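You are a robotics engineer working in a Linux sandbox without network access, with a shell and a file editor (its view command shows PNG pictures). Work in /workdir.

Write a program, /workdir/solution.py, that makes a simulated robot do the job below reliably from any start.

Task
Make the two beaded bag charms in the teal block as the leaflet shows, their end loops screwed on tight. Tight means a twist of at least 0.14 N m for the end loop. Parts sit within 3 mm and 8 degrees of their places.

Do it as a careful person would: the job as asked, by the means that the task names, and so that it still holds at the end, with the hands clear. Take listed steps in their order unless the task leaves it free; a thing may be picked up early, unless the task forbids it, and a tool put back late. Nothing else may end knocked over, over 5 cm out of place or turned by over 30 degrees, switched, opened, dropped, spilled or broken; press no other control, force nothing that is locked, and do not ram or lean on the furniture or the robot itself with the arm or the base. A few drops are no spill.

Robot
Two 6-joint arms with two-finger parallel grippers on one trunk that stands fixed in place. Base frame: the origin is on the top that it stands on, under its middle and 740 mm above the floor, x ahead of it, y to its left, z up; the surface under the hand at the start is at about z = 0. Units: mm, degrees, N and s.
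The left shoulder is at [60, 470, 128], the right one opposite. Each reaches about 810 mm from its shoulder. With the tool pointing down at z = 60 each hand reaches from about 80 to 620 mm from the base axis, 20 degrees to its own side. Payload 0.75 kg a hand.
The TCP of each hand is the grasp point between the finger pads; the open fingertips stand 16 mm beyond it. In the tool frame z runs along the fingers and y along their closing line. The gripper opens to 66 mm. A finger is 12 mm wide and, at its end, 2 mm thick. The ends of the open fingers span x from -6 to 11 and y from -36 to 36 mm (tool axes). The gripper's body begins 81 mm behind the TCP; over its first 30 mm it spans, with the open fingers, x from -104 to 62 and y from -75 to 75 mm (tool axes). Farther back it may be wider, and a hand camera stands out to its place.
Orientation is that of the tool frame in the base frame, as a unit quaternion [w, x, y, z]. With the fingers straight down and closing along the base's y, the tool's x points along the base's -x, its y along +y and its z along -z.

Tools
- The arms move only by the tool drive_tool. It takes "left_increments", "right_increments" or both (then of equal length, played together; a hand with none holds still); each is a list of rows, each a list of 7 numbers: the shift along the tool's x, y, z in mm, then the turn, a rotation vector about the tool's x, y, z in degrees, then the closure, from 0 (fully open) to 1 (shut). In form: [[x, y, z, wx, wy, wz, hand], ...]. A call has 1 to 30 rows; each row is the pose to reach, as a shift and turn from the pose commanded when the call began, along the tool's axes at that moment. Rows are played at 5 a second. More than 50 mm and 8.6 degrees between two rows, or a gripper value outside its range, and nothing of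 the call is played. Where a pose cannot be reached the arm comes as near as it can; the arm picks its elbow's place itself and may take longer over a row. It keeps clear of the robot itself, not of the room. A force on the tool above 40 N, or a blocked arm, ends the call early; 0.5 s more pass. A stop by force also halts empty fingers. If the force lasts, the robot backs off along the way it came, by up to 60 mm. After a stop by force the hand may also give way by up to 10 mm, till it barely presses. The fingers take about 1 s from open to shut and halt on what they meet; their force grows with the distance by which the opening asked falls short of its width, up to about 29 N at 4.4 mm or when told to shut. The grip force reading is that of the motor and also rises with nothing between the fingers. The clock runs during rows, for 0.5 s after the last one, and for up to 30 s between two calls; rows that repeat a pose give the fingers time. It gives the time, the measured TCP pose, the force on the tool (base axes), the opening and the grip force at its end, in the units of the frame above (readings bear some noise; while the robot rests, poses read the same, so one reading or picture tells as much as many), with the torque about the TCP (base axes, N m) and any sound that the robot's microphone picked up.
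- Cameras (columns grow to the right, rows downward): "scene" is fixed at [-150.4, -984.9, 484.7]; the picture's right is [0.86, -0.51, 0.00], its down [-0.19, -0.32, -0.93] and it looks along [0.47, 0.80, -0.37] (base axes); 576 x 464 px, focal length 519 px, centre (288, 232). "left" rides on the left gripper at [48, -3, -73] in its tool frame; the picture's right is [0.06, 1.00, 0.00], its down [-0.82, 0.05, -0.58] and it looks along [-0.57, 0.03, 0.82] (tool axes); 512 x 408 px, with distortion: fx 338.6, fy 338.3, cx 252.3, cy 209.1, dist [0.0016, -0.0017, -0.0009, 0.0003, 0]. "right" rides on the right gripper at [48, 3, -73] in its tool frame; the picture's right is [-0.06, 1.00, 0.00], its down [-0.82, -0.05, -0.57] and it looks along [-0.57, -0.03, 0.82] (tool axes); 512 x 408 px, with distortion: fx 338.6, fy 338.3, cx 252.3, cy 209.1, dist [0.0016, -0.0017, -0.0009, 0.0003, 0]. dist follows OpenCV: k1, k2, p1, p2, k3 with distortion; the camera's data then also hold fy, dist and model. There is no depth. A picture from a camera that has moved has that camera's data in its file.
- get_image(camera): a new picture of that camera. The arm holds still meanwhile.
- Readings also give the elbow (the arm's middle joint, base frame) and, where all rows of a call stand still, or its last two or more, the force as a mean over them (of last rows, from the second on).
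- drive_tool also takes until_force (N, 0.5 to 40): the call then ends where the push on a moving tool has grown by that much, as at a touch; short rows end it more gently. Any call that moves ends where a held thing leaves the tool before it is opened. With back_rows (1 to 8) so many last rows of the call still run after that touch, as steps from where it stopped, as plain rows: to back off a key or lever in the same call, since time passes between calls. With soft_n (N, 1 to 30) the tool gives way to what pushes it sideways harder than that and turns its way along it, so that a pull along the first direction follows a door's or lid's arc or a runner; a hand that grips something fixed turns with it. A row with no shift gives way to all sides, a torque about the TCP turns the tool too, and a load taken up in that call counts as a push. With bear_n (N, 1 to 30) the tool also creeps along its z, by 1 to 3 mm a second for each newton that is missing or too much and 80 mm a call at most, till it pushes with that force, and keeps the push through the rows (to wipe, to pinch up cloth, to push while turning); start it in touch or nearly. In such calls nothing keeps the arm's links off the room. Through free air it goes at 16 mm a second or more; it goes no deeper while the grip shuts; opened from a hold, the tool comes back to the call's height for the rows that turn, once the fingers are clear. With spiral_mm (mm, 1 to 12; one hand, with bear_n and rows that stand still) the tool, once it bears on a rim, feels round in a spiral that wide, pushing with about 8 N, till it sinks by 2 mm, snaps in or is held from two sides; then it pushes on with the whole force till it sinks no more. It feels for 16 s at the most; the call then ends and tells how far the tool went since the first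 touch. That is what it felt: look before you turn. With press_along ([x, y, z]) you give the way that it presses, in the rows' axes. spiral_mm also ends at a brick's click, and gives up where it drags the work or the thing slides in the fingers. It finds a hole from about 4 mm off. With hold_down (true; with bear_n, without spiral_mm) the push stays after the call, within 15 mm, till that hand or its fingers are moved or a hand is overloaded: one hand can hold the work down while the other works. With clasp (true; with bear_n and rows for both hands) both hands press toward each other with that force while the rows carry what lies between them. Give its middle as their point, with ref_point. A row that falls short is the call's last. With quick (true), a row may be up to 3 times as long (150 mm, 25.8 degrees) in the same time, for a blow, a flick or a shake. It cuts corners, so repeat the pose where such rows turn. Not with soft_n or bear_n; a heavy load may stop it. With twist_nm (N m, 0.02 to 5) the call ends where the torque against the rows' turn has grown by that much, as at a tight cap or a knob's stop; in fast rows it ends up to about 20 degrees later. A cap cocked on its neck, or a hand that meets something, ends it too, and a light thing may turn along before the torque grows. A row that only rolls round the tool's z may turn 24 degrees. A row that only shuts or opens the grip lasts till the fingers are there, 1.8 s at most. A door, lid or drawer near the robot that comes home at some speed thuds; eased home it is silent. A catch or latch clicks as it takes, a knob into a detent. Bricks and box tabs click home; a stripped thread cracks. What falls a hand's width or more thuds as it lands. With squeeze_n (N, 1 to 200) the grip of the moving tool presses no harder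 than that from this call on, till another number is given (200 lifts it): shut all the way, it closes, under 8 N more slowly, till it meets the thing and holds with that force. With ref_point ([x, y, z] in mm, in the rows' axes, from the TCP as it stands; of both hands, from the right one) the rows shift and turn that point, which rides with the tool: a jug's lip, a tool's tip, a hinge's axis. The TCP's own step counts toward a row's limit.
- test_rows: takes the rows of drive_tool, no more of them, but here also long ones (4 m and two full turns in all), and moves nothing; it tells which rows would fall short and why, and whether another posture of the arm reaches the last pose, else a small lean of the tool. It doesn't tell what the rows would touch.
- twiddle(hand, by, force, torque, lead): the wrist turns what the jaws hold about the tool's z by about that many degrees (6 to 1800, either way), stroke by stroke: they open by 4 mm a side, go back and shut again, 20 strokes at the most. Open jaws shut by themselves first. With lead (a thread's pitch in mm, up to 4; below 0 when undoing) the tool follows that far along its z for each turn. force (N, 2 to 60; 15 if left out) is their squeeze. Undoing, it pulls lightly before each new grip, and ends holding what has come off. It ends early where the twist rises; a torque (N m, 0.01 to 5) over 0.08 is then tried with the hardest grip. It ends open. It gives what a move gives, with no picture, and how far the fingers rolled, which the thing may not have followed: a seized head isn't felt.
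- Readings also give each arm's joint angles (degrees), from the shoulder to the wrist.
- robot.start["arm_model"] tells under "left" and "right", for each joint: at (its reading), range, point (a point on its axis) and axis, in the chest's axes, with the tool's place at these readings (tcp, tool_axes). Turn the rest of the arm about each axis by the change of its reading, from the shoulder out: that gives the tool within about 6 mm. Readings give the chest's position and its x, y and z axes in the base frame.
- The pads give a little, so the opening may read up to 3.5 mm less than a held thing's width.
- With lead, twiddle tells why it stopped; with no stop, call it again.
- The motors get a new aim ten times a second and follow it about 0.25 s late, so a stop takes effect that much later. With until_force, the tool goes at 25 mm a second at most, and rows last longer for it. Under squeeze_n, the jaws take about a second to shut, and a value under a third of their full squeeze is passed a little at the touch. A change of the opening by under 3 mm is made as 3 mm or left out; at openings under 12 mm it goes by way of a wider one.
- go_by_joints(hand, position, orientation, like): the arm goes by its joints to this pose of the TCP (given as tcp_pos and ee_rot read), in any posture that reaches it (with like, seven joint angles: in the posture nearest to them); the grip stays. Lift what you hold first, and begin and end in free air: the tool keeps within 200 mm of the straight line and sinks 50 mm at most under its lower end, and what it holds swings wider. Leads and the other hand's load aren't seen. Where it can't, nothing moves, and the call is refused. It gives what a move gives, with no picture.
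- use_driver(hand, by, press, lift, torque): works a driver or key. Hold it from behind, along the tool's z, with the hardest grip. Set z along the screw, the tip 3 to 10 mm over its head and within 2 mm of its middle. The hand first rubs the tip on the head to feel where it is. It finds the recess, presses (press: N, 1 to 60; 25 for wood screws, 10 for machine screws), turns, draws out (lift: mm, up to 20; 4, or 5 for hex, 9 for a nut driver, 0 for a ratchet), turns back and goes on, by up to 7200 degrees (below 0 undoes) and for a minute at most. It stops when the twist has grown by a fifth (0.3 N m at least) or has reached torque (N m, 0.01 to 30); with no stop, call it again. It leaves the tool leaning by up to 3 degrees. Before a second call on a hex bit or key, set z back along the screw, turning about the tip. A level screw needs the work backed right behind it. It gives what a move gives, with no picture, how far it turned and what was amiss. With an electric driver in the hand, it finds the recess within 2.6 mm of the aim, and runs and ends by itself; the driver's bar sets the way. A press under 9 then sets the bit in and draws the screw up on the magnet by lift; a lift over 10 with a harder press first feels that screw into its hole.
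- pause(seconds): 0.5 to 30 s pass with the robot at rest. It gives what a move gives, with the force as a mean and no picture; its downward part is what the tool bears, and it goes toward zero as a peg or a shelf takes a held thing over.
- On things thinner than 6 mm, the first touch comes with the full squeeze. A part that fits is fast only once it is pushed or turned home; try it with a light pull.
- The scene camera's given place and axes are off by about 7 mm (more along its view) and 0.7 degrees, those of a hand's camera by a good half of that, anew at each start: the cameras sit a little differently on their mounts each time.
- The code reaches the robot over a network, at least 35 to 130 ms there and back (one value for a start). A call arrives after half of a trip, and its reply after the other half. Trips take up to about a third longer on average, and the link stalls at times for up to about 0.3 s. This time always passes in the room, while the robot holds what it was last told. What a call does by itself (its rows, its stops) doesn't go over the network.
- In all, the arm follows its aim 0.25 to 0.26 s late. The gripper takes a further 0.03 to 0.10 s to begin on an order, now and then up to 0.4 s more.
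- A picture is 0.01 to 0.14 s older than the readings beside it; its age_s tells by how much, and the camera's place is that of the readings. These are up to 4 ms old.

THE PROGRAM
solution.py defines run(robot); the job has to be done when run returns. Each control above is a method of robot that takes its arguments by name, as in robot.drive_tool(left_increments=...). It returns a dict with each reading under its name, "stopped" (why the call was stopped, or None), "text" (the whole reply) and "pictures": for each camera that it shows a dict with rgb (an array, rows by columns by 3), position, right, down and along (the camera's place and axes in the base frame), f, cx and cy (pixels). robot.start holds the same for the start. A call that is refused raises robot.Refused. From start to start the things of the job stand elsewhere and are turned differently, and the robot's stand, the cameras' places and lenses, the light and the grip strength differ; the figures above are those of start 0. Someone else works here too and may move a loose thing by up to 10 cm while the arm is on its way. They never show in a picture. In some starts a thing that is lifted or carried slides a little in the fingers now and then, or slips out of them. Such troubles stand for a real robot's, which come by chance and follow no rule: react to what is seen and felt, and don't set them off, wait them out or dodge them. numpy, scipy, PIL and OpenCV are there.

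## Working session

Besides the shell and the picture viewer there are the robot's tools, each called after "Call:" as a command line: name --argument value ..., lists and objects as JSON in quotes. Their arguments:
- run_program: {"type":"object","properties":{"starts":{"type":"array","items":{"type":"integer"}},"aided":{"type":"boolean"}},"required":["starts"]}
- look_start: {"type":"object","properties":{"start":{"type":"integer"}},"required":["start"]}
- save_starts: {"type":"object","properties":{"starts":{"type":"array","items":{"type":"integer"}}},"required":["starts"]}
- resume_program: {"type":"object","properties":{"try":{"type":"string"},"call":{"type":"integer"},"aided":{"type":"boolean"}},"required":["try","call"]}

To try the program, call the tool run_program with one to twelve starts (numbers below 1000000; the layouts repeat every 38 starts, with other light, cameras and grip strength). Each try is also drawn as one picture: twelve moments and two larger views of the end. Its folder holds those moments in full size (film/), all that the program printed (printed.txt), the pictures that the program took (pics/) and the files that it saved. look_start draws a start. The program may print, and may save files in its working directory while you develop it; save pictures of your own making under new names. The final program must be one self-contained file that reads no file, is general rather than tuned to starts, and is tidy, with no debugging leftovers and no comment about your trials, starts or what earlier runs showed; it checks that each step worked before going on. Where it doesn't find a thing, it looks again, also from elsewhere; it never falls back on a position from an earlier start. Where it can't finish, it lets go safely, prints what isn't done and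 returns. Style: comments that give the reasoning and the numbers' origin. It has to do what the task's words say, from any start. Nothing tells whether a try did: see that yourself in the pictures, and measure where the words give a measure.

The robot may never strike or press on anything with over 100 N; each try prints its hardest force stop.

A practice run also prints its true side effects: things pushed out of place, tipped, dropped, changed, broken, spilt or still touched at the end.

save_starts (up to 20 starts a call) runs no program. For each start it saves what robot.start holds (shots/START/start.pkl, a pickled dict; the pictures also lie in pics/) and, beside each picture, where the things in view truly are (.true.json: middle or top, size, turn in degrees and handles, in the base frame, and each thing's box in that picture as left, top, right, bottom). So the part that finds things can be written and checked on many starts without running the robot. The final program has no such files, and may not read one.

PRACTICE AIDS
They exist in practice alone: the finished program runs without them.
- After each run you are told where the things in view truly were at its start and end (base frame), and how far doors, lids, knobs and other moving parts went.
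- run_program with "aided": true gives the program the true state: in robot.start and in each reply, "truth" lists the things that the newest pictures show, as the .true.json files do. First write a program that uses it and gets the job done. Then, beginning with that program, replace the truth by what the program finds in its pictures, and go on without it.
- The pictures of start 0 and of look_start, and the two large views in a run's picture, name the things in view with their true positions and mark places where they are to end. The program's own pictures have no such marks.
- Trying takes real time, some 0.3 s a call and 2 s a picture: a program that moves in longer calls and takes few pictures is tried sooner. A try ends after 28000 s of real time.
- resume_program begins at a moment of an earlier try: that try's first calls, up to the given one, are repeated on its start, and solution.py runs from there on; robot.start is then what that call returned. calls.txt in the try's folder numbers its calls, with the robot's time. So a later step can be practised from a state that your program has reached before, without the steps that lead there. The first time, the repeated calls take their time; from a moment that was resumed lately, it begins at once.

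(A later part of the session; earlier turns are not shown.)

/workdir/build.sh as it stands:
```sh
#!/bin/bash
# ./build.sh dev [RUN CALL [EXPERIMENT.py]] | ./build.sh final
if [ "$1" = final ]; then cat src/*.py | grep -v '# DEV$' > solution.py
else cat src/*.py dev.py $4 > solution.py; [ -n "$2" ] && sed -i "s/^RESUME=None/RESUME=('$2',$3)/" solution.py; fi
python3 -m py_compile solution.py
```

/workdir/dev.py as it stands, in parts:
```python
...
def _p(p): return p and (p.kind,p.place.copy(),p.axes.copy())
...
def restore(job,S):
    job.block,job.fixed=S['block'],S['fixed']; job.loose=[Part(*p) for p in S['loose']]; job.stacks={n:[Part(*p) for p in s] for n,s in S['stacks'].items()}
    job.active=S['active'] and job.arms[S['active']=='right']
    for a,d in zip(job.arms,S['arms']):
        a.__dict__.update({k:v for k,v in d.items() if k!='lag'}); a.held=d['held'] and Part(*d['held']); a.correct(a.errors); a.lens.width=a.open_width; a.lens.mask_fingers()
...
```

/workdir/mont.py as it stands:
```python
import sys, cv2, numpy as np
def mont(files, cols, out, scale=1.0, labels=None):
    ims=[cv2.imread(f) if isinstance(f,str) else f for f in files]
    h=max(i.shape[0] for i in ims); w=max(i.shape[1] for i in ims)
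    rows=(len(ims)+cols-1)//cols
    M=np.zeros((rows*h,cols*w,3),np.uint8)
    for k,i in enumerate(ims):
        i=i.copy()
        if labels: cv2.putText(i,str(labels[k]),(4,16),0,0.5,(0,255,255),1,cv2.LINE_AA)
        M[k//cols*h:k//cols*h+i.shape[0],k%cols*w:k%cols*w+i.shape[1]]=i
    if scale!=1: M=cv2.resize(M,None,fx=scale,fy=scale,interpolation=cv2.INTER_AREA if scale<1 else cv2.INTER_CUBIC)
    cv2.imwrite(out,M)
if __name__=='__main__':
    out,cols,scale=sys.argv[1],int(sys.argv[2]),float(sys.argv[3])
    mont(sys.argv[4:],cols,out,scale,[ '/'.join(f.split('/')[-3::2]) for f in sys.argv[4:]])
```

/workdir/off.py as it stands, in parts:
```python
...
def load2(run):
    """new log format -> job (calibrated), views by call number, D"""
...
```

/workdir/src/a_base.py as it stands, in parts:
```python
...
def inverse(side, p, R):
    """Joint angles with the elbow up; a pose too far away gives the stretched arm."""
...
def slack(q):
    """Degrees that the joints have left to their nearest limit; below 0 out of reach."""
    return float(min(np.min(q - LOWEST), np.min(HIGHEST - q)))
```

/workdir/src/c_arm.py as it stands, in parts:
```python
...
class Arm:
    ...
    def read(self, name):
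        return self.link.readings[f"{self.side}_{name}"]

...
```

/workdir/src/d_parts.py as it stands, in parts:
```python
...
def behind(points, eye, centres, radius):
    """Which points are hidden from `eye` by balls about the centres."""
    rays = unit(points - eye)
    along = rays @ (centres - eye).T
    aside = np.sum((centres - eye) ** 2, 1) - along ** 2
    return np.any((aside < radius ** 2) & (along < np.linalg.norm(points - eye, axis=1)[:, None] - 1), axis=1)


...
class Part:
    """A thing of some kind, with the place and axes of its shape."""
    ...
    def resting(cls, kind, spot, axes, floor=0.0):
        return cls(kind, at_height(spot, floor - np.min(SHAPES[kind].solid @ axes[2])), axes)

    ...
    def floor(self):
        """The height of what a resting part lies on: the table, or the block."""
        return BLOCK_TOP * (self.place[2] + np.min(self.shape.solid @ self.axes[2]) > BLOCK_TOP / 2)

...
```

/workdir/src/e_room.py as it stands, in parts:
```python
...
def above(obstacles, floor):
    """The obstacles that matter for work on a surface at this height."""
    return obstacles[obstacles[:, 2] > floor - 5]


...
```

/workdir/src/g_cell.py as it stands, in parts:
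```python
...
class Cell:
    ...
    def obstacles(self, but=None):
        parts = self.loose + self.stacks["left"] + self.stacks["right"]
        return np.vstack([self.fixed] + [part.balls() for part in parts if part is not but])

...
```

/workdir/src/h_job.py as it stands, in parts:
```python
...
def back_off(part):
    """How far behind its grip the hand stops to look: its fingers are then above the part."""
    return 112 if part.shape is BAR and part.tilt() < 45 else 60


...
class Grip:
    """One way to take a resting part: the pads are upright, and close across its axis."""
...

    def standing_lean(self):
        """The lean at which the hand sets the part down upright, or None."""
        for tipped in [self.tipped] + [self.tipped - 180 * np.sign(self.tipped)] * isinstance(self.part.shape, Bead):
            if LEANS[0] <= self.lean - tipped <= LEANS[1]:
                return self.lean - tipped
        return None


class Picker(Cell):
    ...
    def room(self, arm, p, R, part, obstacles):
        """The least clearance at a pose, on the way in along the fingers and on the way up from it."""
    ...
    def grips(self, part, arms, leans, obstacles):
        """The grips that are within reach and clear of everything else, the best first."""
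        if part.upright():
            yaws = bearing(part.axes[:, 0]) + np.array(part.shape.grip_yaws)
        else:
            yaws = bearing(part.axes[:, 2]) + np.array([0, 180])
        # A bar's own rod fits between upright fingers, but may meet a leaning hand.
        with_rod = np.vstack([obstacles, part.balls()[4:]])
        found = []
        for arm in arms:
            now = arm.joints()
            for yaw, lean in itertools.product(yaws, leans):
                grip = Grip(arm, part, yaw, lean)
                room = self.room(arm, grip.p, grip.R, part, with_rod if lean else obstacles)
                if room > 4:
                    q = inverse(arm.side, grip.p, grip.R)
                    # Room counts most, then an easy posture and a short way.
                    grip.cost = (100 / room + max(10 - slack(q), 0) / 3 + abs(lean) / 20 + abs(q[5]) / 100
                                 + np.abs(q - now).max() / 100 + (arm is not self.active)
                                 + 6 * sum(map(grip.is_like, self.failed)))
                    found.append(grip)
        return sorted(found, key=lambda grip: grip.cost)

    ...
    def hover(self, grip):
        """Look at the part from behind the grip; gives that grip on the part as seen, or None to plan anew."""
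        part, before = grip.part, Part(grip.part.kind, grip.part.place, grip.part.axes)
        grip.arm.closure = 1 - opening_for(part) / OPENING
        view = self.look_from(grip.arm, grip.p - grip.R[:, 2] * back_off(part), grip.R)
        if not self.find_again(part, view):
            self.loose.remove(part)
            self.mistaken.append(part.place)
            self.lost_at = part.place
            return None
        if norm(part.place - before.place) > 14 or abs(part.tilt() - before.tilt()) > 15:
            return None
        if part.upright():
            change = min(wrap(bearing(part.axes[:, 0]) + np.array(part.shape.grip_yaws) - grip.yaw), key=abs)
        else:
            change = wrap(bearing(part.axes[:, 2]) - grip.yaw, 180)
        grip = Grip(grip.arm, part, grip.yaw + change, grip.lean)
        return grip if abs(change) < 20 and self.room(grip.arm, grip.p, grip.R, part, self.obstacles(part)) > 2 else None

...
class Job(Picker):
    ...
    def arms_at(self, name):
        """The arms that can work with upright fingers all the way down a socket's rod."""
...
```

```bash
cd /workdir; cat src/a_base.py src/c_arm.py
```

```text
"""Make the two beaded bag charms in the teal block.

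The arms' readings are some degrees off, so both arms first calibrate themselves
on the block with their hand cameras. The parts are then found by matching their
outlines, and each one is looked at again from close by, taken, stood upright if
it lies, seen in the fingers, put in its place and seen there. The end loops are
turned stroke by stroke until the wrist feels that they are tight.

Units are mm, degrees, N and N m. A pose is a place p and a matrix of axes R.
"""

import contextlib
import itertools

import cv2
import numpy as np
from scipy import ndimage
from scipy.optimize import least_squares

# ---------------------------------------------------------------- geometry

X, Y, Z = np.eye(3)


def turn(vector):
    """Rotation matrix of a rotation vector in degrees."""
    return cv2.Rodrigues(np.radians(np.asarray(vector, float)))[0]


def turn_of(R):
    """Rotation vector in degrees of a rotation matrix (exact for tiny turns too)."""
    skew = np.array([R[2, 1] - R[1, 2], R[0, 2] - R[2, 0], R[1, 0] - R[0, 1]]) / 2
    sin, cos = np.linalg.norm(skew), (np.trace(R) - 1) / 2
    if cos < -0.9:
        return np.degrees(cv2.Rodrigues(R)[0].ravel())
    return np.degrees(skew * (np.arctan2(sin, cos) / sin if sin > 1e-9 else 1))


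def unit(v):
    return v / np.maximum(np.linalg.norm(v, axis=-1, keepdims=True), 1e-9)


def norm(v):
    return float(np.linalg.norm(v))


def swing(a, b):
    """The least rotation that takes the unit vector a to b."""
    return turn(unit(np.cross(a, b)) * np.degrees(np.arccos(np.clip(a @ b, -1, 1))))


def wrap(angle, period=360):
    return (angle + period / 2) % period - period / 2


def bearing(v):
    return float(np.degrees(np.arctan2(v[1], v[0])))


def heading(angle):
    return turn(Z * angle)[:, 0]


def at_height(p, z):
    return np.array([p[0], p[1], z], float)


def facing(yaw, lean=0.0):
    """Tool axes with the fingers down and the hand camera looking toward `yaw`.

    A positive lean swings the fingertips toward `yaw`, which lowers the camera.
    """
    return turn(Z * yaw) @ turn(-Y * lean) @ np.diag([-1.0, 1.0, -1.0])


# -------------------------------------------------------------- kinematics

# Link lengths and joint ranges are those of robot.start["arm_model"], turned
# back to zero angles. The left arm reads its three roll joints mirrored.
SHOULDER = {"left": np.array([60.0, 470, 128]), "right": np.array([60.0, -470, 128])}
MIRROR = {"left": np.array([-1, 1, 1, -1, 1, -1]), "right": np.ones(6)}
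AXES = np.array([Z, Y, Y, Z, Y, Z])
LINKS = np.array([[0, 0, 0], [0, 0, 0], [59.55, 0, 300], [0, 0, 0], [0, 0, 300], [0, 0, 0]])
HAND_LENGTH = 199.8
# Kept inside the true ranges, and clear of the stretched elbow and the straight
# wrist, where small steps of the tool need large steps of the joints. The robot
# folds its elbow to 157 degrees at most, to keep the wrist off the upper arm.
LOWEST = np.array([-170, -95, 24, -150, 14, -168])
HIGHEST = np.array([170, 66, 152, 150, 122, 168])


def forward(side, q):
    """TCP place, tool axes, and the joints' places and axes for the angles q."""
    p, R, places, axes = SHOULDER[side], np.eye(3), [], []
    for link, axis, angle in zip(LINKS, AXES, q):
        p = p + R @ link
        places.append(p)
        axes.append(R @ axis)
        R = R @ turn(axis * angle)
    return p + R[:, 2] * HAND_LENGTH, R, np.array(places), np.array(axes)


def jacobian(side, q):
    """Shift (mm) and turn (degrees) of the TCP for a degree of each joint."""
    p, _, places, axes = forward(side, q)
    return np.vstack([np.radians(np.cross(axes, p - places)).T, axes.T])


def inverse(side, p, R):
    """Joint angles with the elbow up; a pose too far away gives the stretched arm."""
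    wrist = p - R[:, 2] * HAND_LENGTH - SHOULDER[side]
    upper, fore, far = norm(LINKS[2]), norm(LINKS[4]), norm(wrist)
    slope = np.arctan2(norm(wrist[:2]), wrist[2])

    def corner(a, b):
        return np.arccos(np.clip((a * a + far * far - b * b) / (2 * a * far), -1, 1))

    shoulder = np.degrees(slope - corner(upper, fore) - np.arctan2(LINKS[2][0], LINKS[2][2]))
    forearm = np.degrees(slope + corner(fore, upper))
    W = (turn(Z * bearing(wrist)) @ turn(Y * forearm)).T @ R
    return np.array([bearing(wrist), shoulder, forearm - shoulder, bearing(W[:2, 2]),
                     np.degrees(np.arccos(np.clip(W[2, 2], -1, 1))), bearing([-W[2, 0], W[2, 1]])])


def slack(q):
    """Degrees that the joints have left to their nearest limit; below 0 out of reach."""
    return float(min(np.min(q - LOWEST), np.min(HIGHEST - q)))


# ---------------------------------------------------------------- the arms

OPENING = 66.0
# Fitted to 600 approaches in free air, in degrees: how far each joint sags for a mm of
# lever, its friction, and the friction that each degree of sag adds. 0.6 mm is left over.
GIVE = np.array([0, 0.002, 0.00148, 0.0077, 0.005, 0])
FRICTION = np.array([0.134, 0.171, 0.304, 0.134, 0.185, 0.141])
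LOAD_FRICTION = np.array([0, 0.544, 0.235, 0.13, 0.13, 0])
ROLL_STIFFNESS = 0.14       # N m for each degree that the last joint trails, by the torque readings


def from_quaternion(quaternion):
    w, vector = quaternion[0], np.array(quaternion[1:], float)
    return turn(unit(vector) * 2 * np.degrees(np.arctan2(norm(vector), w)))


def to_quaternion(R):
    vector = turn_of(R)
    half = np.radians(norm(vector)) / 2
    return [float(v) for v in (np.cos(half), *(unit(vector) * np.sin(half)))]


class Trouble(Exception):
    """A step went wrong in a way that another try may mend."""


class Link:
    """The robot, with its newest readings."""

    def __init__(self, robot):
        self.robot, self.readings = robot, robot.start

    def call(self, name, **arguments):
        reply = getattr(self.robot, name)(**arguments)
        if "left_tcp_pos" in reply:
            self.readings = reply
        return reply


class Arm:
    """One arm in true coordinates: its readings plus the calibrated joint offsets."""

    def __init__(self, link, side):
        self.link, self.side = link, side
        self.closure = 0.0
        self.held = None                            # the part in the fingers, in tool axes
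        self.aim = self.read_pose()                 # the commanded pose, in the readings' terms
        self.lens = View(link.robot.start["pictures"][side])
        p, R = self.aim
        self.given_mount = R.T @ (self.lens.place - p), R.T @ self.lens.axes
        self.correct(np.zeros(12))
        self.open_width, self.fingertips = self.read("width"), None
        self.lens.arm, self.lens.width = self, self.open_width
        self.lens.mask_fingers()

    def correct(self, errors):
        self.errors, self.offsets = errors, errors[:6]
        self.mount = self.given_mount[0] + errors[6:9], self.given_mount[1] @ turn(errors[9:])

    def read(self, name):
        return self.link.readings[f"{self.side}_{name}"]

    def read_pose(self):
        return np.array(self.read("tcp_pos"), float), from_quaternion(self.read("ee_rot"))

    def joints(self):
        """The read joint angles; the read pose gives them more finely than their own readings."""
        q = np.delete(self.read("joint angles"), 2) * MIRROR[self.side]
        p, R = self.read_pose()
        for _ in range(2):
            now, axes = forward(self.side, q)[:2]
            weights = np.repeat([1, 2.0], 3)
            J = jacobian(self.side, q) * weights[:, None]
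            q = q + np.linalg.solve(J.T @ J + 0.5 * np.eye(6), J.T @ (np.r_[p - now, turn_of(R @ axes.T)] * weights))
        return q

    def pose(self):
        return forward(self.side, self.joints() + self.offsets)[:2]

    def solve(self, p, R):
        """The joint readings at which the tool truly has this pose."""
        return inverse(self.side, p, R) - self.offsets

    def look(self):
        view = View(self.link.call("get_image", camera=self.side)["pictures"][self.side], self.joints())
        view.arm, view.width = self, self.read("width")
        self.locate(view)
        view.mask_fingers()
        return view

    def locate(self, view):
        view.tool = p, R = forward(self.side, view.q + self.offsets)[:2]
        view.place, view.axes = p + R @ self.mount[0], R @ self.mount[1]

    def play(self, path, hold=1, **options):
        """Command a list of joint vectors, one a row unless a step is longer than a row may be."""
        poses = [self.aim]
        for before, q in zip([self.aimed(), *path], path):
            p, R = forward(self.side, q)[:2]
            pieces = int(max(norm(p - poses[-1][0]) / 45, norm(turn_of(poses[-1][1].T @ R)) / 7.8)) + 1
            poses += [forward(self.side, step)[:2] for step in np.linspace(before, q, pieces + 1)[1:]]
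        poses = poses[1:] + poses[-1:] * hold
        while poses:
            p, R = self.aim
            rows = []
            for place, axes in poses[:30]:
                rotation = turn_of(R.T @ axes)
                if rows and norm(rotation) > 150:       # a rotation vector flips at half a turn
                    break
                rows.append([*map(float, R.T @ (place - p)), *map(float, rotation), self.closure])
            reply = self.link.call("drive_tool", **{f"{self.side}_increments": rows}, **options)
            self.aim, poses = poses[len(rows) - 1], poses[len(rows):]
            if reply["stopped"]:
                self.anchor()
                raise Trouble(reply["stopped"])

    def aimed(self):
        return inverse(self.side, *self.aim)

    def lag(self, q, way):
        """How far weight and friction leave the joints off their command, after they turned `way` (-1 to 1)."""
        _, R, places, axes = forward(self.side, q)
        hand = 50 * R[:, 2]
        forearm = hand + places[4] - places[2]
        whole = forearm + 1.43 * (places[2] - places[1])
        sag = GIVE * np.sum(axes * np.cross(Z, [whole, whole, forearm, hand, hand, hand]), 1)
        return sag - way * (FRICTION + LOAD_FRICTION * np.abs(sag))

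    def follow(self, path, **options):
        """Take the joints along a path, each commanded past its goal by its lag."""
        commands, before, run = [], self.joints(), np.zeros(6)
        for q in path:
            change = q - before
            run = np.where(run * change < 0, 0, run) + change       # the turn since the last reversal
            commands.append(q - self.lag(q, np.clip(12 * run, -1, 1)))
            before = q
        self.play(commands, **options)

    def glide(self, goal, **options):
        """Go to the joint vector `goal`, all joints in proportion."""
        start = self.joints()
        probes = [forward(self.side, q)[:2] for q in np.linspace(start, goal, 13)]
        rows = 12 * max(max(norm(b[0] - a[0]) / 32, norm(turn_of(a[1].T @ b[1])) / 7.2)
                        for a, b in zip(probes, probes[1:]))
        self.follow(np.linspace(start, goal, int(rows) + 2)[1:], **options)

    def line(self, p, R, step=25.0, **options):
        """Go straight to a true pose, by `step` mm a row."""
        start, axes = self.pose()
        rotation = turn_of(R @ axes.T)
        rows = int(max(norm(p - start) / step, norm(rotation) / 6)) + 1
        self.follow([self.solve(start + t * (p - start), turn(t * rotation) @ axes)
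                     for t in np.arange(1, rows + 1) / rows], **options)

    def lower(self, p, R, step):
        """Go down to a pose; gives the mm by which something has stopped the hand short of it.

        At long reach, friction alone may leave the hand 4 mm short. The force then
        reads under 4 N, and the rest of the way is asked for once more.
        """
        goal = p
        for _ in range(3):
            self.line(goal, R, step)
            short = self.pose()[0][2] - p[2]
            if short < 1.5 or self.read("contact_force")[2] > 6.5:
                break
            goal = goal - Z * short
        return short

    def rise(self, height):
        """Go straight up to this height, or as far as the joints allow."""
        p, R = self.pose()
        reached = itertools.takewhile(lambda z: slack(inverse(self.side, at_height(p, z), R)) > -3,
                                      np.linspace(p[2], max(height, p[2]), 12))
        self.line(at_height(p, max(reached, default=p[2])), R, hold=2)

    def rest_at(self, p, R):
        """Command a pose with no allowance for friction, as the joints creep on while the hand works."""
        q = self.solve(p, R)
        self.play([q - self.lag(q, 0)], hold=0)

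    def roll(self, angle, **options):
        """Turn the hand clockwise about the middle of its pads, by the wrist alone: the arm keeps its push."""
        start = self.aimed()
        R, wrist = forward(self.side, start)[1], jacobian(self.side, start)[:2, 3:5]
        self.play([start + np.r_[0, 0, 0, np.linalg.solve(wrist, (R @ (X - heading(step)))[:2] * PAD_X), step]
                   for step in np.linspace(0, angle, int(abs(angle) / 7.5) + 2)[1:]], **options)

    def twist(self):
        """The torque on the last joint in N m: the mean of its noisy reading and of what the joint's lag implies."""
        read = self.read("torque") @ -self.read_pose()[1][:, 2]
        return (read + ROLL_STIFFNESS * (self.aimed()[5] - self.joints()[5])) / 2

    def set_opening(self, width, **options):
        self.closure = float(np.clip(1 - width / OPENING, 0, 1))
        self.play([self.aimed()], **options)

    def holding(self):
        """Whether the part is still in the fingers; the pads give, so the opening reads up to 3.5 mm less."""
        return self.held is not None and self.read("width") > self.held.shape.width - 5

    def anchor(self):
        """Make the commanded pose known again: rows are relative, a move by joints is absolute."""
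        q = self.joints()
        self.aim = p, R = forward(self.side, q - self.lag(q, 0))[:2]
        try:
            self.link.call("go_by_joints", hand=self.side, position=p.tolist(), orientation=to_quaternion(R),
                           like=self.read("joint angles"))
        except self.link.robot.Refused:
            self.aim = self.read_pose()

    def settle(self, p, within=0.4, tries=4):
        """Take out the sideways error with the two wrist joints, which stick the least."""
        extra = np.zeros(6)
        for _ in range(tries):
            q = self.joints()
            error = (p - self.pose()[0])[:2]
            if norm(error) < within:
                break
            step = np.zeros(6)
            step[3:5] = np.linalg.solve(jacobian(self.side, q + self.offsets)[:2, 3:5], error)
            self.follow([q + step + extra * (extra * step > 0)], hold=0)
            extra[3:5] += 0.5 * (q + step - self.joints())[3:5]      # a joint that stuck gets more next time
        return norm((p - self.pose()[0])[:2])


# ------------------------------------------------------------- calibration

# Spreads of an arm's joint offsets, its camera's shift and its camera's turn, from the task's figures.
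ARM_SPREAD = np.array([1.5, 1.5, 1.5, 3, 3, 3, 3.5, 3.5, 3.5, 0.4, 0.4, 0.4])
# A picture is trusted no more than the readings tell the camera's pose: 0.4 mm and 0.12 degrees.
POSE_NOISE = np.repeat([0.4, 0.12], 3)


def sight_block(view, block, reaches):
    """Note in the view where its camera stood relative to the block, and how surely."""
    information = fit_block(view, block, SOCKET_Y, reaches, (15, 5), 0.75)
    if information is not None:
        back = turn(-Z * block[2])
        weight = np.linalg.inv(np.linalg.inv(information + 1e-4 * np.eye(6)) + np.diag(POSE_NOISE ** 2))
        view.sighting = back @ (view.place - at_height(block, 0)), back @ view.axes, np.linalg.cholesky(weight).T
    view.arm.locate(view)


def calibrate(arms, views, block, marks=()):
    """Joint offsets and camera mounts of both arms, and the block's place, all at once.

    The block's sightings give each camera's true poses, the fingertips tie the
    camera to its fingers, and each mark (a height, and a list of views and
    pixels) is a part on the table that all of those rays have to meet.
    """
    def residuals(x):
        own = x[3:].reshape(len(arms), -1)
        found = [(own / ARM_SPREAD).ravel()]
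        for arm, errors in zip(arms, own):
            arm.correct(errors)
            corners = [[tip, side * arm.open_width / 2, TIP_Z] for side in (-1, 1) for tip in (TIP_FAR, TIP_NEAR)]
            found.append((arm.lens.project(corners, arm.mount)[range(4), [0, 1, 0, 1]] - arm.fingertips) / 0.4)
        for view in views:
            view.arm.locate(view)
            if view.sighting:
                place, axes = block_points(x[:3], view.sighting[0]), turn(Z * x[2]) @ view.sighting[1]
                found.append(view.sighting[2] @ np.r_[axes.T @ (view.place - place), turn_of(axes.T @ view.axes)])
        for height, rays in marks:
            points = np.array([view.on_level(pixel, height) for view, pixel in rays])
            meeting = np.average(points, axis=0, weights=[view.scale(points[0]) ** 2 for view, _ in rays])
            found += [(view.project(meeting) - pixel) / 0.9 for view, pixel in rays]
        return np.concatenate(found)

    fit = least_squares(residuals, np.r_[block, np.ravel([arm.errors for arm in arms])],
                        loss="soft_l1", f_scale=2, xtol=1e-4, max_nfev=25)
    residuals(fit.x)
    for view in views + [arm.lens for arm in arms]:
        view.mask_fingers()
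    calibrate.fit = fit  # DEV
    return fit.x[:3]
```

```bash
cd /workdir; cat > z1.py <<'E'
from off import *
exec(open('dev.py').read().split('# ---- dev helpers')[1].split('_put=Job.put')[0].split('def _p(p)')[1].join(['def _p(p)','']))
job,V,D=load2('027_start3'); restore(job,D['end'])
print(job.block,[ (p.kind,p.place) for p in job.stacks['left']])
part=Part.resting('gold',np.array([270.5,-71.6,0]),np.eye(3),24)
obs=job.obstacles()
for extra in (17,8):
  globals()['opening_for']=lambda part:part.shape.width+extra
  print('extra',extra)
  for arm in job.arms:
    for lean in (0,15,-15,30,-30,45):
      r=[round(job.room(arm,g.p,g.R,part,obs)) for g in [Grip(arm,part,y,lean) for y in range(0,360,15)]]
      print(arm.side[0],'%3d'%lean,' '.join('%3d'%x if x>-50 else '  .' for x in r))
E
python z1.py
```

```text
[260.36 -90.41   0.08] [('bar', array([260.3 , -48.41,  24.  ])), ('red', array([260.3 , -48.41,  43.  ]))]
extra 17
l   0 -13 -17 -16 -13  -8  -2  -2   .   .   .  -6  -7 -12 -17 -16 -14  -8  -3   .   .   .  -1  -6  -7
l  15 -16 -17 -15   .   .   .   .   .   .   .   .   .   . -14 -16 -16 -12  -7  -2   0   0  -1  -6 -12
l -15   . -16 -16 -16 -11  -6  -2   .   .  -1  -6 -10 -15 -17   .   .   .   .   .   .   .   .   .   .
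l  30 -16 -17   .   .   .   .   .   .   .   .   .   .   .   . -16 -16 -13  -8  -3   3   2  -2  -7 -12
l -30   .   . -16 -16 -13  -8  -3   .   2  -2  -7 -12 -16 -17   .   .   .   .   .   .   .   .   .   .
l  45 -16 -15   .   .   .   .   .   .   .   .   .   .   .   . -15 -16 -13  -8  -3   .   .  -2  -7 -12
r   0 -13 -17 -16 -13  -8  -2  -2   2   2   2  -6  -7 -12 -17 -16 -14   .  -3   1   3   3  -1  -6  -7
r  15 -16 -17 -15 -10  -7  -8  -8   4  -2 -12  -6  -6  -9 -14 -16 -16   .   .  -2   0   0  -1  -6 -12
r -15 -10 -16 -16 -16 -11  -6  -2   0   0  -1  -6 -10 -15 -17 -16 -11   .  -5  -5  -8  -8 -14  -6  -6
r  30 -16 -17 -15 -14 -14 -13 -13 -13 -17 -14  -6  -3  -7 -12 -16 -16   .   .  -3   3   2  -2  -7 -12
r -30  -8 -13 -16 -16 -13  -8  -3   3   2  -2  -7 -12 -16 -17 -15 -16   . -15 -15 -13 -18 -14  -6  -3
r  45 -16 -15 -16 -16   .   . -15 -11 -17 -14  -6  -1  -5 -10 -15   .   .   .   .   .   5  -2  -7 -12
extra 8
l   0 -13 -17 -16 -13  -8  -2  -2   .   .   .  -6  -7 -12 -17 -16 -14  -8  -3   .   .   .  -1  -6  -7
l  15 -16 -17 -15   .   .   .   .   .   .   .   .   .   . -14 -16 -16 -12  -7  -2   0   0  -1  -6 -12
l -15   . -16 -16 -16 -11  -6  -2   .   .  -1  -6 -10 -15 -17   .   .   .   .   .   .   .   .   .   .
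l  30 -16 -17   .   .   .   .   .   .   .   .   .   .   .   . -16 -16 -13  -8  -3   3   2  -2  -7 -12
l -30   .   . -16 -16 -13  -8  -3   .   2  -2  -7 -12 -16 -17   .   .   .   .   .   .   .   .   .   .
l  45 -16 -15   .   .   .   .   .   .   .   .   .   .   .   . -15 -16 -13  -8  -3   .   .  -2  -7 -12
r   0 -13 -17 -16 -13  -8  -2  -2   2   2   2  -6  -7 -12 -17 -16 -14   .  -3   1   3   3  -1  -6  -7
r  15 -16 -17 -15 -10  -7  -8  -8   4  -2 -12  -6  -6  -9 -14 -16 -16   .   .  -2   0   0  -1  -6 -12
r -15 -10 -16 -16 -16 -11  -6  -2   0   0  -1  -6 -10 -15 -17 -16 -11   .  -5  -5  -8  -8 -14  -6  -6
r  30 -16 -17 -15 -14 -14 -13 -13 -13 -17 -14  -6  -3  -7 -12 -16 -16   .   .  -3   3   2  -2  -7 -12
r -30  -8 -13 -16 -16 -13  -8  -3   3   2  -2  -7 -12 -16 -17 -15 -16   . -15 -15 -13 -18 -14  -6  -3
r  45 -16 -15 -16 -16   .   . -15 -11 -17 -14  -6  -1  -5 -10 -15   .   .   .   .   .   5  -2  -7 -12
```

```bash
cd /workdir; python - <<'E'
import re
p='src/h_job.py'; s=open(p).read()
s=s.replace('''    def standing_lean(self):''','''    def is_blind(self, obstacles):
        """Whether something hides the part from the camera, at the grip or behind it."""
        eye = self.p + self.R @ self.arm.mount[0]
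        return any(behind(self.part.place[None], eye - self.R[:, 2] * back, obstacles[:, :3], obstacles[:, 3] + 3)[0]
                   for back in (0, back_off(self.part)))

    def standing_lean(self):''')
s=s.replace('''                if room > 4:
                    q = inverse(arm.side, grip.p, grip.R)
                    # Room counts most, then an easy posture and a short way.
                    grip.cost = (100 / room + max(10 - slack(q), 0) / 3 + abs(lean) / 20 + abs(q[5]) / 100
                                 + np.abs(q - now).max() / 100 + (arm is not self.active)
                                 + 6 * sum(map(grip.is_like, self.failed)))''','''                # Beside a charm, the hand has to pass close by its rod.
                if room > (1 if part.floor() else 4):
                    q = inverse(arm.side, grip.p, grip.R)
                    # A free view and room count most, then an easy posture and a short way.
                    grip.cost = (100 * grip.is_blind(above(obstacles, part.floor())) + 100 / room
                                 + max(10 - slack(q), 0) / 3 + abs(lean) / 20 + abs(q[5]) / 100
                                 + np.abs(q - now).max() / 100 + (arm is not self.active)) * 2 ** sum(map(grip.is_like, self.failed))''')
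s=s.replace('''self.obstacles(part)) > 2 else None''','''self.obstacles(part)) > 0.5 else None''')
open(p,'w').write(s)
E
grep -n "failed" src/h_job.py
```

```text
57:        self.failed = []                            # grips that went wrong
90:                                 + np.abs(q - now).max() / 100 + (arm is not self.active)) * 2 ** sum(map(grip.is_like, self.failed))
254:            self.failed.append(grip)
258:                self.failed.pop()
```

```bash
cd /workdir; python - <<'E'
p='src/h_job.py'; s=open(p).read()
s=s.replace('''                    grip.cost = (100 * grip.is_blind(above(obstacles, part.floor())) + 100 / room
                                 + max(10 - slack(q), 0) / 3 + abs(lean) / 20 + abs(q[5]) / 100
                                 + np.abs(q - now).max() / 100 + (arm is not self.active)) * 2 ** sum(map(grip.is_like, self.failed))''',
'''                    grip.cost = (100 * grip.is_blind(above(obstacles, part.floor())) + 100 / room
                                 + max(10 - slack(q), 0) / 3 + abs(lean) / 20 + abs(q[5]) / 100
                                 + np.abs(q - now).max() / 100 + (arm is not self.active))
                    grip.cost *= 2 ** sum(map(grip.is_like, self.failed))''')
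open(p,'w').write(s)
E
cat >> z1.py <<'E'
job.failed=[]
for g in job.grips(part,job.arms,(0,15,-15,30,-30,45),obs)[:8]: print(g.arm.side,g.yaw,g.lean,round(g.cost))
print(job.arms_at('left'))
E
python z1.py | tail -9; ./build.sh dev 027_start3 131 x3.py; grep -n "^13[01] " runs/027_start3/calls.txt | cut -c1-80
```

```text
right 105.0 15 30
right 120.0 -30 45
left 120.0 -30 47
right 105.0 0 52
right 120.0 0 53
right 135.0 0 53
right 270.0 0 73
right 300.0 45 126
[<off.Arm object at 0x7f79c2857d90>]
130:130 195.1 s drive_tool
131:131 195.2 s get_image
```

Call:
resume_program --try "027_start3" --call 130 --aided true

```text
start 3: the program ran to its end; ended at 1061 s after 620 calls; force stops 0; side effects: none; picture: runs/028_start3/film.png
truly, at the start (base frame, mm): charm bar middle [188.0, -48.0, 49.0], turned -125.0 degrees; round bead middle [167.0, 34.0, 9.0], turned 58.0 degrees; flat bead middle [135.0, -253.0, 5.0], turned 118.0 degrees; long bead middle [260.0, 151.0, 10.0], turned 176.0 degrees; flat bead middle [189.0, -317.0, 5.0], turned 130.0 degrees; faceted bead middle [381.0, 255.0, 8.0], turned 159.0 degrees; charm bar middle [406.0, -196.0, 49.0], turned -46.0 degrees; faceted bead middle [302.0, -294.0, 8.0], turned -165.0 degrees; flat bead middle [167.0, 215.0, 5.0], turned -94.0 degrees; round bead middle [271.0, 81.0, 9.0], turned 125.0 degrees; flat bead middle [246.0, -405.0, 5.0], turned -48.0 degrees; long bead middle [219.0, -211.0, 10.0], turned 55.0 degrees; end loop middle [386.0, 127.0, 8.0], turned -143.0 degrees; end loop middle [168.0, -201.0, 8.0], turned 85.0 degrees; leaflet middle [556.0, -93.0, 133.0], turned -90.0 degrees
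truly, at the end (base frame, mm): charm bar middle [260.0, -48.0, 63.0], turned -92.0 degrees; round bead middle [261.0, -48.0, 43.0], turned 12.0 degrees; flat bead middle [260.0, -48.0, 56.0], turned 18.0 degrees; long bead middle [260.0, -48.0, 71.0], turned 153.0 degrees; flat bead middle [260.0, -132.0, 53.0], turned 126.0 degrees; faceted bead middle [261.0, -48.0, 97.0], turned -119.0 degrees; charm bar middle [260.0, -132.0, 63.0], turned 0.0 degrees; faceted bead middle [259.0, -133.0, 42.0], turned -143.0 degrees; flat bead middle [261.0, -49.0, 85.0], turned -150.0 degrees; round bead middle [260.0, -133.0, 67.0], turned -118.0 degrees; flat bead middle [260.0, -133.0, 80.0], turned -1.0 degrees; long bead middle [260.0, -132.0, 95.0], turned 51.0 degrees; end loop middle [259.0, -48.0, 121.0], turned 155.0 degrees; end loop middle [289.0, -95.0, 30.0], turned -25.0 degrees; round stone middle [270.0, 505.0, 8.0], turned -90.0 degrees; oval stone middle [205.0, 510.0, 8.0], turned -65.0 degrees
FAILED GiveUp('there is no way to move the loop')
troubles: ['147 214 TROUBLE the gold slipped out', '248 358 TROUBLE the white slipped out', '285 401 TROUBLE the blue slipped out', '350 490 TROUBLE the black slipped out', '408 568 TROUBLE the pink slipped out', '473 647 TROUBLE the yellow slipped out', '725 1019 TROUBLE the loop slipped out', '739 1038 TROUBLE there is no way to move the loop', '741 1050 TROUBLE there is no way to move the loop', '743 1052 TROUBLE there is no way to move the loop', '745 1054 TROUBLE there is no way to move the loop', '747 1056 TROUBLE there is no way to move the loop', '749 1058 TROUBLE there is no way to move the loop', '751 1061 TROUBLE there is no way to move the loop']
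```

```bash
cd /workdir; ./build.sh dev; tail -3 solution.py
```

```text
    except Exception as e: note(traceback.format_exc()); print('FAILED',repr(e))
    finally:
        print('troubles:',[n for n in NOTES if 'TROUBLE' in n]); save(job)
```

Call:
run_program --starts '[13,14,15,16,17,18]' --aided true

```text
start 13: the program ran to its end; ended at 910 s after 575 calls; force stops 0; side effects: none; picture: runs/029_start13/film.png
truly, at the start (base frame, mm): charm bar middle [296.0, 83.0, 49.0], turned -123.0 degrees; round bead middle [131.0, 4.0, 9.0], turned -132.0 degrees; flat bead middle [380.0, -97.0, 5.0], turned -69.0 degrees; long bead middle [336.0, 188.0, 10.0], turned 0.0 degrees; flat bead middle [267.0, -142.0, 5.0], turned -138.0 degrees; faceted bead middle [349.0, 147.0, 8.0], turned 154.0 degrees; charm bar middle [261.0, -205.0, 49.0], turned -83.0 degrees; faceted bead middle [323.0, -151.0, 8.0], turned 60.0 degrees; flat bead middle [345.0, -38.0, 5.0], turned 65.0 degrees; round bead middle [346.0, 25.0, 9.0], turned -58.0 degrees; flat bead middle [300.0, -47.0, 5.0], turned -42.0 degrees; long bead middle [122.0, -92.0, 10.0], turned 116.0 degrees; end loop middle [276.0, 192.0, 8.0], turned 63.0 degrees; end loop middle [221.0, -254.0, 8.0], turned -105.0 degrees; leaflet middle [514.0, -40.0, 133.0], turned -90.0 degrees; bead pattern card middle [441.0, -476.0, 133.0], turned -80.0 degrees
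truly, at the end (base frame, mm): charm bar middle [210.0, 2.0, 63.0], turned 177.0 degrees; round bead middle [210.0, 2.0, 43.0], turned -156.0 degrees; flat bead middle [210.0, -82.0, 80.0], turned -110.0 degrees; long bead middle [210.0, 2.0, 71.0], turned -18.0 degrees; flat bead middle [210.0, -82.0, 53.0], turned -89.0 degrees; faceted bead middle [210.0, 2.0, 97.0], turned 122.0 degrees; charm bar middle [210.0, -82.0, 63.0], turned -93.0 degrees; faceted bead middle [210.0, -82.0, 41.0], turned -124.0 degrees; flat bead middle [211.0, 2.0, 85.0], turned -5.0 degrees; round bead middle [210.0, -82.0, 67.0], turned -54.0 degrees; flat bead middle [210.0, 2.0, 56.0], turned -70.0 degrees; long bead middle [210.0, -82.0, 95.0], turned 83.0 degrees; end loop middle [209.0, 2.0, 121.0], turned -163.0 degrees; end loop middle [210.0, -83.0, 121.0], turned -98.0 degrees; bead pattern card middle [441.0, -476.0, 133.0], turned -80.0 degrees; sign post middle [253.0, -783.0, 103.0], turned 90.0 degrees
done 575
troubles: []

start 14: the program ran to its end; ended at 902 s after 602 calls; force stops 0; side effects: none; picture: runs/029_start14/film.png
truly, at the start (base frame, mm): charm bar middle [152.0, 170.0, 49.0], turned -118.0 degrees; round bead middle [175.0, 316.0, 9.0], turned -160.0 degrees; flat bead middle [222.0, -216.0, 5.0], turned 118.0 degrees; long bead middle [291.0, 377.0, 10.0], turned 73.0 degrees; flat bead middle [357.0, -29.0, 5.0], turned 21.0 degrees; faceted bead middle [346.0, 103.0, 8.0], turned -148.0 degrees; charm bar middle [184.0, -91.0, 49.0], turned -83.0 degrees; faceted bead middle [156.0, -143.0, 8.0], turned 158.0 degrees; flat bead middle [142.0, 46.0, 5.0], turned 92.0 degrees; round bead middle [217.0, 195.0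, 9.0], turned 167.0 degrees; flat bead middle [138.0, -96.0, 5.0], turned 80.0 degrees; long bead middle [303.0, -118.0, 10.0], turned -78.0 degrees; end loop middle [224.0, 297.0, 8.0], turned 170.0 degrees; end loop middle [88.0, -268.0, 8.0], turned 67.0 degrees; bead pattern card middle [466.0, -340.0, 133.0], turned -106.0 degrees; display plan card middle [479.0, -780.0, 133.0], turned -90.0 degrees
truly, at the end (base frame, mm): charm bar middle [210.0, 102.0, 63.0], turned -91.0 degrees; round bead middle [211.0, 101.0, 43.0], turned -85.0 degrees; flat bead middle [210.0, 18.0, 80.0], turned 133.0 degrees; long bead middle [210.0, 102.0, 71.0], turned 26.0 degrees; flat bead middle [210.0, 18.0, 53.0], turned -1.0 degrees; faceted bead middle [210.0, 102.0, 97.0], turned -175.0 degrees; charm bar middle [210.0, 18.0, 63.0], turned -1.0 degrees; faceted bead middle [209.0, 18.0, 41.0], turned 149.0 degrees; flat bead middle [210.0, 102.0, 85.0], turned 94.0 degrees; round bead middle [210.0, 18.0, 67.0], turned 171.0 degrees; flat bead middle [210.0, 102.0, 56.0], turned 93.0 degrees; long bead middle [210.0, 18.0, 95.0], turned -62.0 degrees; end loop middle [211.0, 102.0, 121.0], turned 26.0 degrees; end loop middle [210.0, 18.0, 121.0], turned -91.0 degrees; bead pattern card middle [466.0, -340.0, 133.0], turned -106.0 degrees; frame holder middle [215.0, -750.0, 12.0], turned -90.0 degrees
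done 602
troubles: []

start 15: the program ran to its end; ended at 1005 s after 634 calls; force stops 0; side effects: none; picture: runs/029_start15/film.png
truly, at the start (base frame, mm): charm bar middle [364.0, 185.0, 49.0], turned -124.0 degrees; round bead middle [320.0, 333.0, 9.0], turned 119.0 degrees; flat bead middle [339.0, -172.0, 5.0], turned 161.0 degrees; long bead middle [333.0, 142.0, 10.0], turned 174.0 degrees; flat bead middle [-22.0, -152.0, 5.0], turned -163.0 degrees; faceted bead middle [315.0, 247.0, 8.0], turned 100.0 degrees; charm bar middle [255.0, -125.0, 49.0], turned -97.0 degrees; faceted bead middle [205.0, -204.0, 8.0], turned -159.0 degrees; flat bead middle [-9.0, 256.0, 5.0], turned 149.0 degrees; round bead middle [151.0, 344.0, 9.0], turned -114.0 degrees; flat bead middle [354.0, 100.0, 5.0], turned 106.0 degrees; long bead middle [302.0, -239.0, 10.0], turned 136.0 degrees; end loop middle [156.0, 294.0, 8.0], turned -177.0 degrees; end loop middle [172.0, -80.0, 8.0], turned -92.0 degrees; bead pattern card middle [374.0, -411.0, 133.0], turned -68.0 degrees; display plan card middle [479.0, -780.0, 133.0], turned -90.0 degrees
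truly, at the end (base frame, mm): flat bead middle [210.0, 18.0, 80.0], turned -175.0 degrees; flat bead middle [209.0, 18.0, 53.0], turned 153.0 degrees; charm bar middle [210.0, 18.0, 63.0], turned -91.0 degrees; faceted bead middle [211.0, 17.0, 41.0], turned -146.0 degrees; round bead middle [210.0, 17.0, 67.0], turned 37.0 degrees; long bead middle [210.0, 17.0, 95.0], turned -48.0 degrees; end loop middle [211.0, 102.0, 121.0], turned -19.0 degrees; end loop middle [211.0, 18.0, 121.0], turned 48.0 degrees; bead pattern card middle [374.0, -411.0, 133.0], turned -68.0 degrees; sign post middle [253.0, -683.0, 103.0], turned 90.0 degrees; sign post middle [205.0, -715.0, 103.0], turned 90.0 degrees; round stone middle [220.0, 655.0, 8.0], turned -90.0 degrees; oval stone middle [155.0, 660.0, 8.0], turned -65.0 degrees; handbag mirror middle [77.0, -665.0, 37.0], turned -90.0 degrees; handbag mirror middle [35.0, -665.0, 37.0], turned -90.0 degrees; frame holder middle [215.0, -750.0, 12.0], turned -90.0 degrees
done 634
troubles: ['175 287 TROUBLE the white is not in the fingers as it should be']

start 16: the program ran to its end; ended at 951 s after 604 calls; force stops 0; side effects: none; picture: runs/029_start16/film.png
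truly, at the start (base frame, mm): charm bar middle [421.0, -4.0, 49.0], turned -131.0 degrees; round bead middle [221.0, 364.0, 9.0], turned 21.0 degrees; flat bead middle [419.0, -272.0, 5.0], turned -104.0 degrees; long bead middle [323.0, 121.0, 10.0], turned 22.0 degrees; flat bead middle [266.0, -261.0, 5.0], turned -30.0 degrees; faceted bead middle [184.0, -13.0, 8.0], turned -70.0 degrees; charm bar middle [267.0, -198.0, 49.0], turned -44.0 degrees; faceted bead middle [366.0, -277.0, 8.0], turned -36.0 degrees; flat bead middle [383.0, 232.0, 5.0], turned 32.0 degrees; round bead middle [422.0, 81.0, 9.0], turned 62.0 degrees; flat bead middle [382.0, -360.0, 5.0], turned -36.0 degrees; long bead middle [246.0, 4.0, 10.0], turned -98.0 degrees; end loop middle [379.0, 178.0, 8.0], turned -101.0 degrees; end loop middle [307.0, -320.0, 8.0], turned 23.0 degrees; leaflet middle [605.0, -44.0, 133.0], turned -87.0 degrees; bead pattern card middle [614.0, -375.0, 133.0], turned -90.0 degrees
truly, at the end (base frame, mm): charm bar middle [310.0, 2.0, 63.0], turned -91.0 degrees; round bead middle [310.0, 3.0, 43.0], turned -7.0 degrees; flat bead middle [310.0, 3.0, 56.0], turned -143.0 degrees; flat bead middle [310.0, -82.0, 53.0], turned -15.0 degrees; faceted bead middle [310.0, 3.0, 97.0], turned -132.0 degrees; charm bar middle [310.0, -82.0, 63.0], turned -3.0 degrees; faceted bead middle [309.0, -82.0, 41.0], turned -4.0 degrees; round bead middle [310.0, -82.0, 67.0], turned 85.0 degrees; flat bead middle [310.0, -82.0, 80.0], turned -3.0 degrees; long bead middle [310.0, -82.0, 95.0], turned 42.0 degrees; end loop middle [309.0, 2.0, 121.0], turned 154.0 degrees; end loop middle [310.0, -83.0, 121.0], turned -93.0 degrees; bead pattern card middle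 [614.0, -375.0, 133.0], turned -90.0 degrees
done 604
troubles: []

start 17: the program ran to its end; ended at 1065 s after 666 calls; force stops 0; side effects: none; picture: runs/029_start17/film.png
truly, at the start (base frame, mm): charm bar middle [206.0, 129.0, 49.0], turned -85.0 degrees; round bead middle [387.0, 20.0, 9.0], turned -99.0 degrees; flat bead middle [187.0, -326.0, 5.0], turned 120.0 degrees; long bead middle [348.0, -55.0, 10.0], turned -34.0 degrees; flat bead middle [17.0, -331.0, 5.0], turned 104.0 degrees; faceted bead middle [370.0, 193.0, 8.0], turned -49.0 degrees; charm bar middle [247.0, -164.0, 49.0], turned -82.0 degrees; faceted bead middle [193.0, -383.0, 8.0], turned -14.0 degrees; flat bead middle [161.0, 282.0, 5.0], turned -174.0 degrees; round bead middle [33.0, 85.0, 9.0], turned -94.0 degrees; flat bead middle [365.0, -197.0, 5.0], turned -117.0 degrees; long bead middle [155.0, -249.0, 10.0], turned -138.0 degrees; end loop middle [92.0, -78.0, 8.0], turned -83.0 degrees; end loop middle [345.0, -282.0, 8.0], turned -8.0 degrees; leaflet middle [543.0, -31.0, 133.0], turned -92.0 degrees; bead pattern card middle [518.0, -421.0, 133.0], turned -66.0 degrees
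truly, at the end (base frame, mm): charm bar middle [260.0, 2.0, 63.0], turned -92.0 degrees; round bead middle [260.0, 3.0, 43.0], turned -114.0 degrees; flat bead middle [260.0, -82.0, 80.0], turned 134.0 degrees; long bead middle [260.0, 2.0, 71.0], turned -81.0 degrees; flat bead middle [260.0, -82.0, 53.0], turned 160.0 degrees; faceted bead middle [261.0, 2.0, 97.0], turned -54.0 degrees; charm bar middle [260.0, -82.0, 63.0], turned -92.0 degrees; faceted bead middle [260.0, -82.0, 41.0], turned 51.0 degrees; flat bead middle [260.0, 1.0, 85.0], turned 172.0 degrees; round bead middle [260.0, -82.0, 67.0], turned -11.0 degrees; flat bead middle [260.0, 2.0, 56.0], turned -91.0 degrees; long bead middle [260.0, -82.0, 95.0], turned -141.0 degrees; end loop middle [259.0, 2.0, 121.0], turned -176.0 degrees; end loop middle [261.0, -82.0, 121.0], turned -4.0 degrees; round stone middle [270.0, 555.0, 8.0], turned -90.0 degrees; oval stone middle [205.0, 560.0, 8.0], turned -65.0 degrees
done 666
troubles: ['295 445 TROUBLE the gold is not in the fingers as it should be', '377 556 TROUBLE stopped in row 6 (right hand): the held thing left the tool; the commanded pose is now the measured one']

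start 18: the program ran to its end; ended at 913 s after 616 calls; force stops 0; side effects: none; picture: runs/029_start18/film.png
truly, at the start (base frame, mm): charm bar middle [224.0, 146.0, 49.0], turned -74.0 degrees; round bead middle [111.0, -6.0, 9.0], turned 145.0 degrees; flat bead middle [152.0, -224.0, 5.0], turned -28.0 degrees; long bead middle [317.0, 240.0, 10.0], turned 55.0 degrees; flat bead middle [317.0, -173.0, 5.0], turned -117.0 degrees; faceted bead middle [245.0, 204.0, 8.0], turned 134.0 degrees; charm bar middle [327.0, -29.0, 49.0], turned -55.0 degrees; faceted bead middle [172.0, -342.0, 8.0], turned 60.0 degrees; flat bead middle [332.0, 375.0, 5.0], turned -102.0 degrees; round bead middle [89.0, 150.0, 9.0], turned -34.0 degrees; flat bead middle [335.0, 18.0, 5.0], turned 62.0 degrees; long bead middle [216.0, -133.0, 10.0], turned 26.0 degrees; end loop middle [209.0, 265.0, 8.0], turned -156.0 degrees; end loop middle [261.0, -150.0, 8.0], turned -38.0 degrees; bead pattern card middle [482.0, -398.0, 133.0], turned -101.0 degrees; round stone middle [220.0, 605.0, 8.0], turned -90.0 degrees
truly, at the end (base frame, mm): charm bar middle [210.0, 52.0, 63.0], turned -93.0 degrees; round bead middle [210.0, 52.0, 43.0], turned 86.0 degrees; flat bead middle [210.0, -33.0, 80.0], turned -36.0 degrees; long bead middle [210.0, 52.0, 71.0], turned 15.0 degrees; flat bead middle [210.0, -33.0, 53.0], turned -99.0 degrees; faceted bead middle [209.0, 52.0, 97.0], turned 60.0 degrees; charm bar middle [210.0, -32.0, 63.0], turned -92.0 degrees; faceted bead middle [211.0, -33.0, 41.0], turned -5.0 degrees; flat bead middle [210.0, 52.0, 85.0], turned 165.0 degrees; round bead middle [210.0, -32.0, 67.0], turned 0.0 degrees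; flat bead middle [210.0, 53.0, 56.0], turned 93.0 degrees; long bead middle [210.0, -33.0, 95.0], turned 37.0 degrees; end loop middle [211.0, 52.0, 121.0], turned 29.0 degrees; end loop middle [210.0, -33.0, 121.0], turned -88.0 degrees; bead pattern card middle [482.0, -398.0, 133.0], turned -101.0 degrees; round stone middle [220.0, 605.0, 8.0], turned -90.0 degrees
done 616
troubles: ['93 157 TROUBLE the red is not in the fingers as it should be']
```

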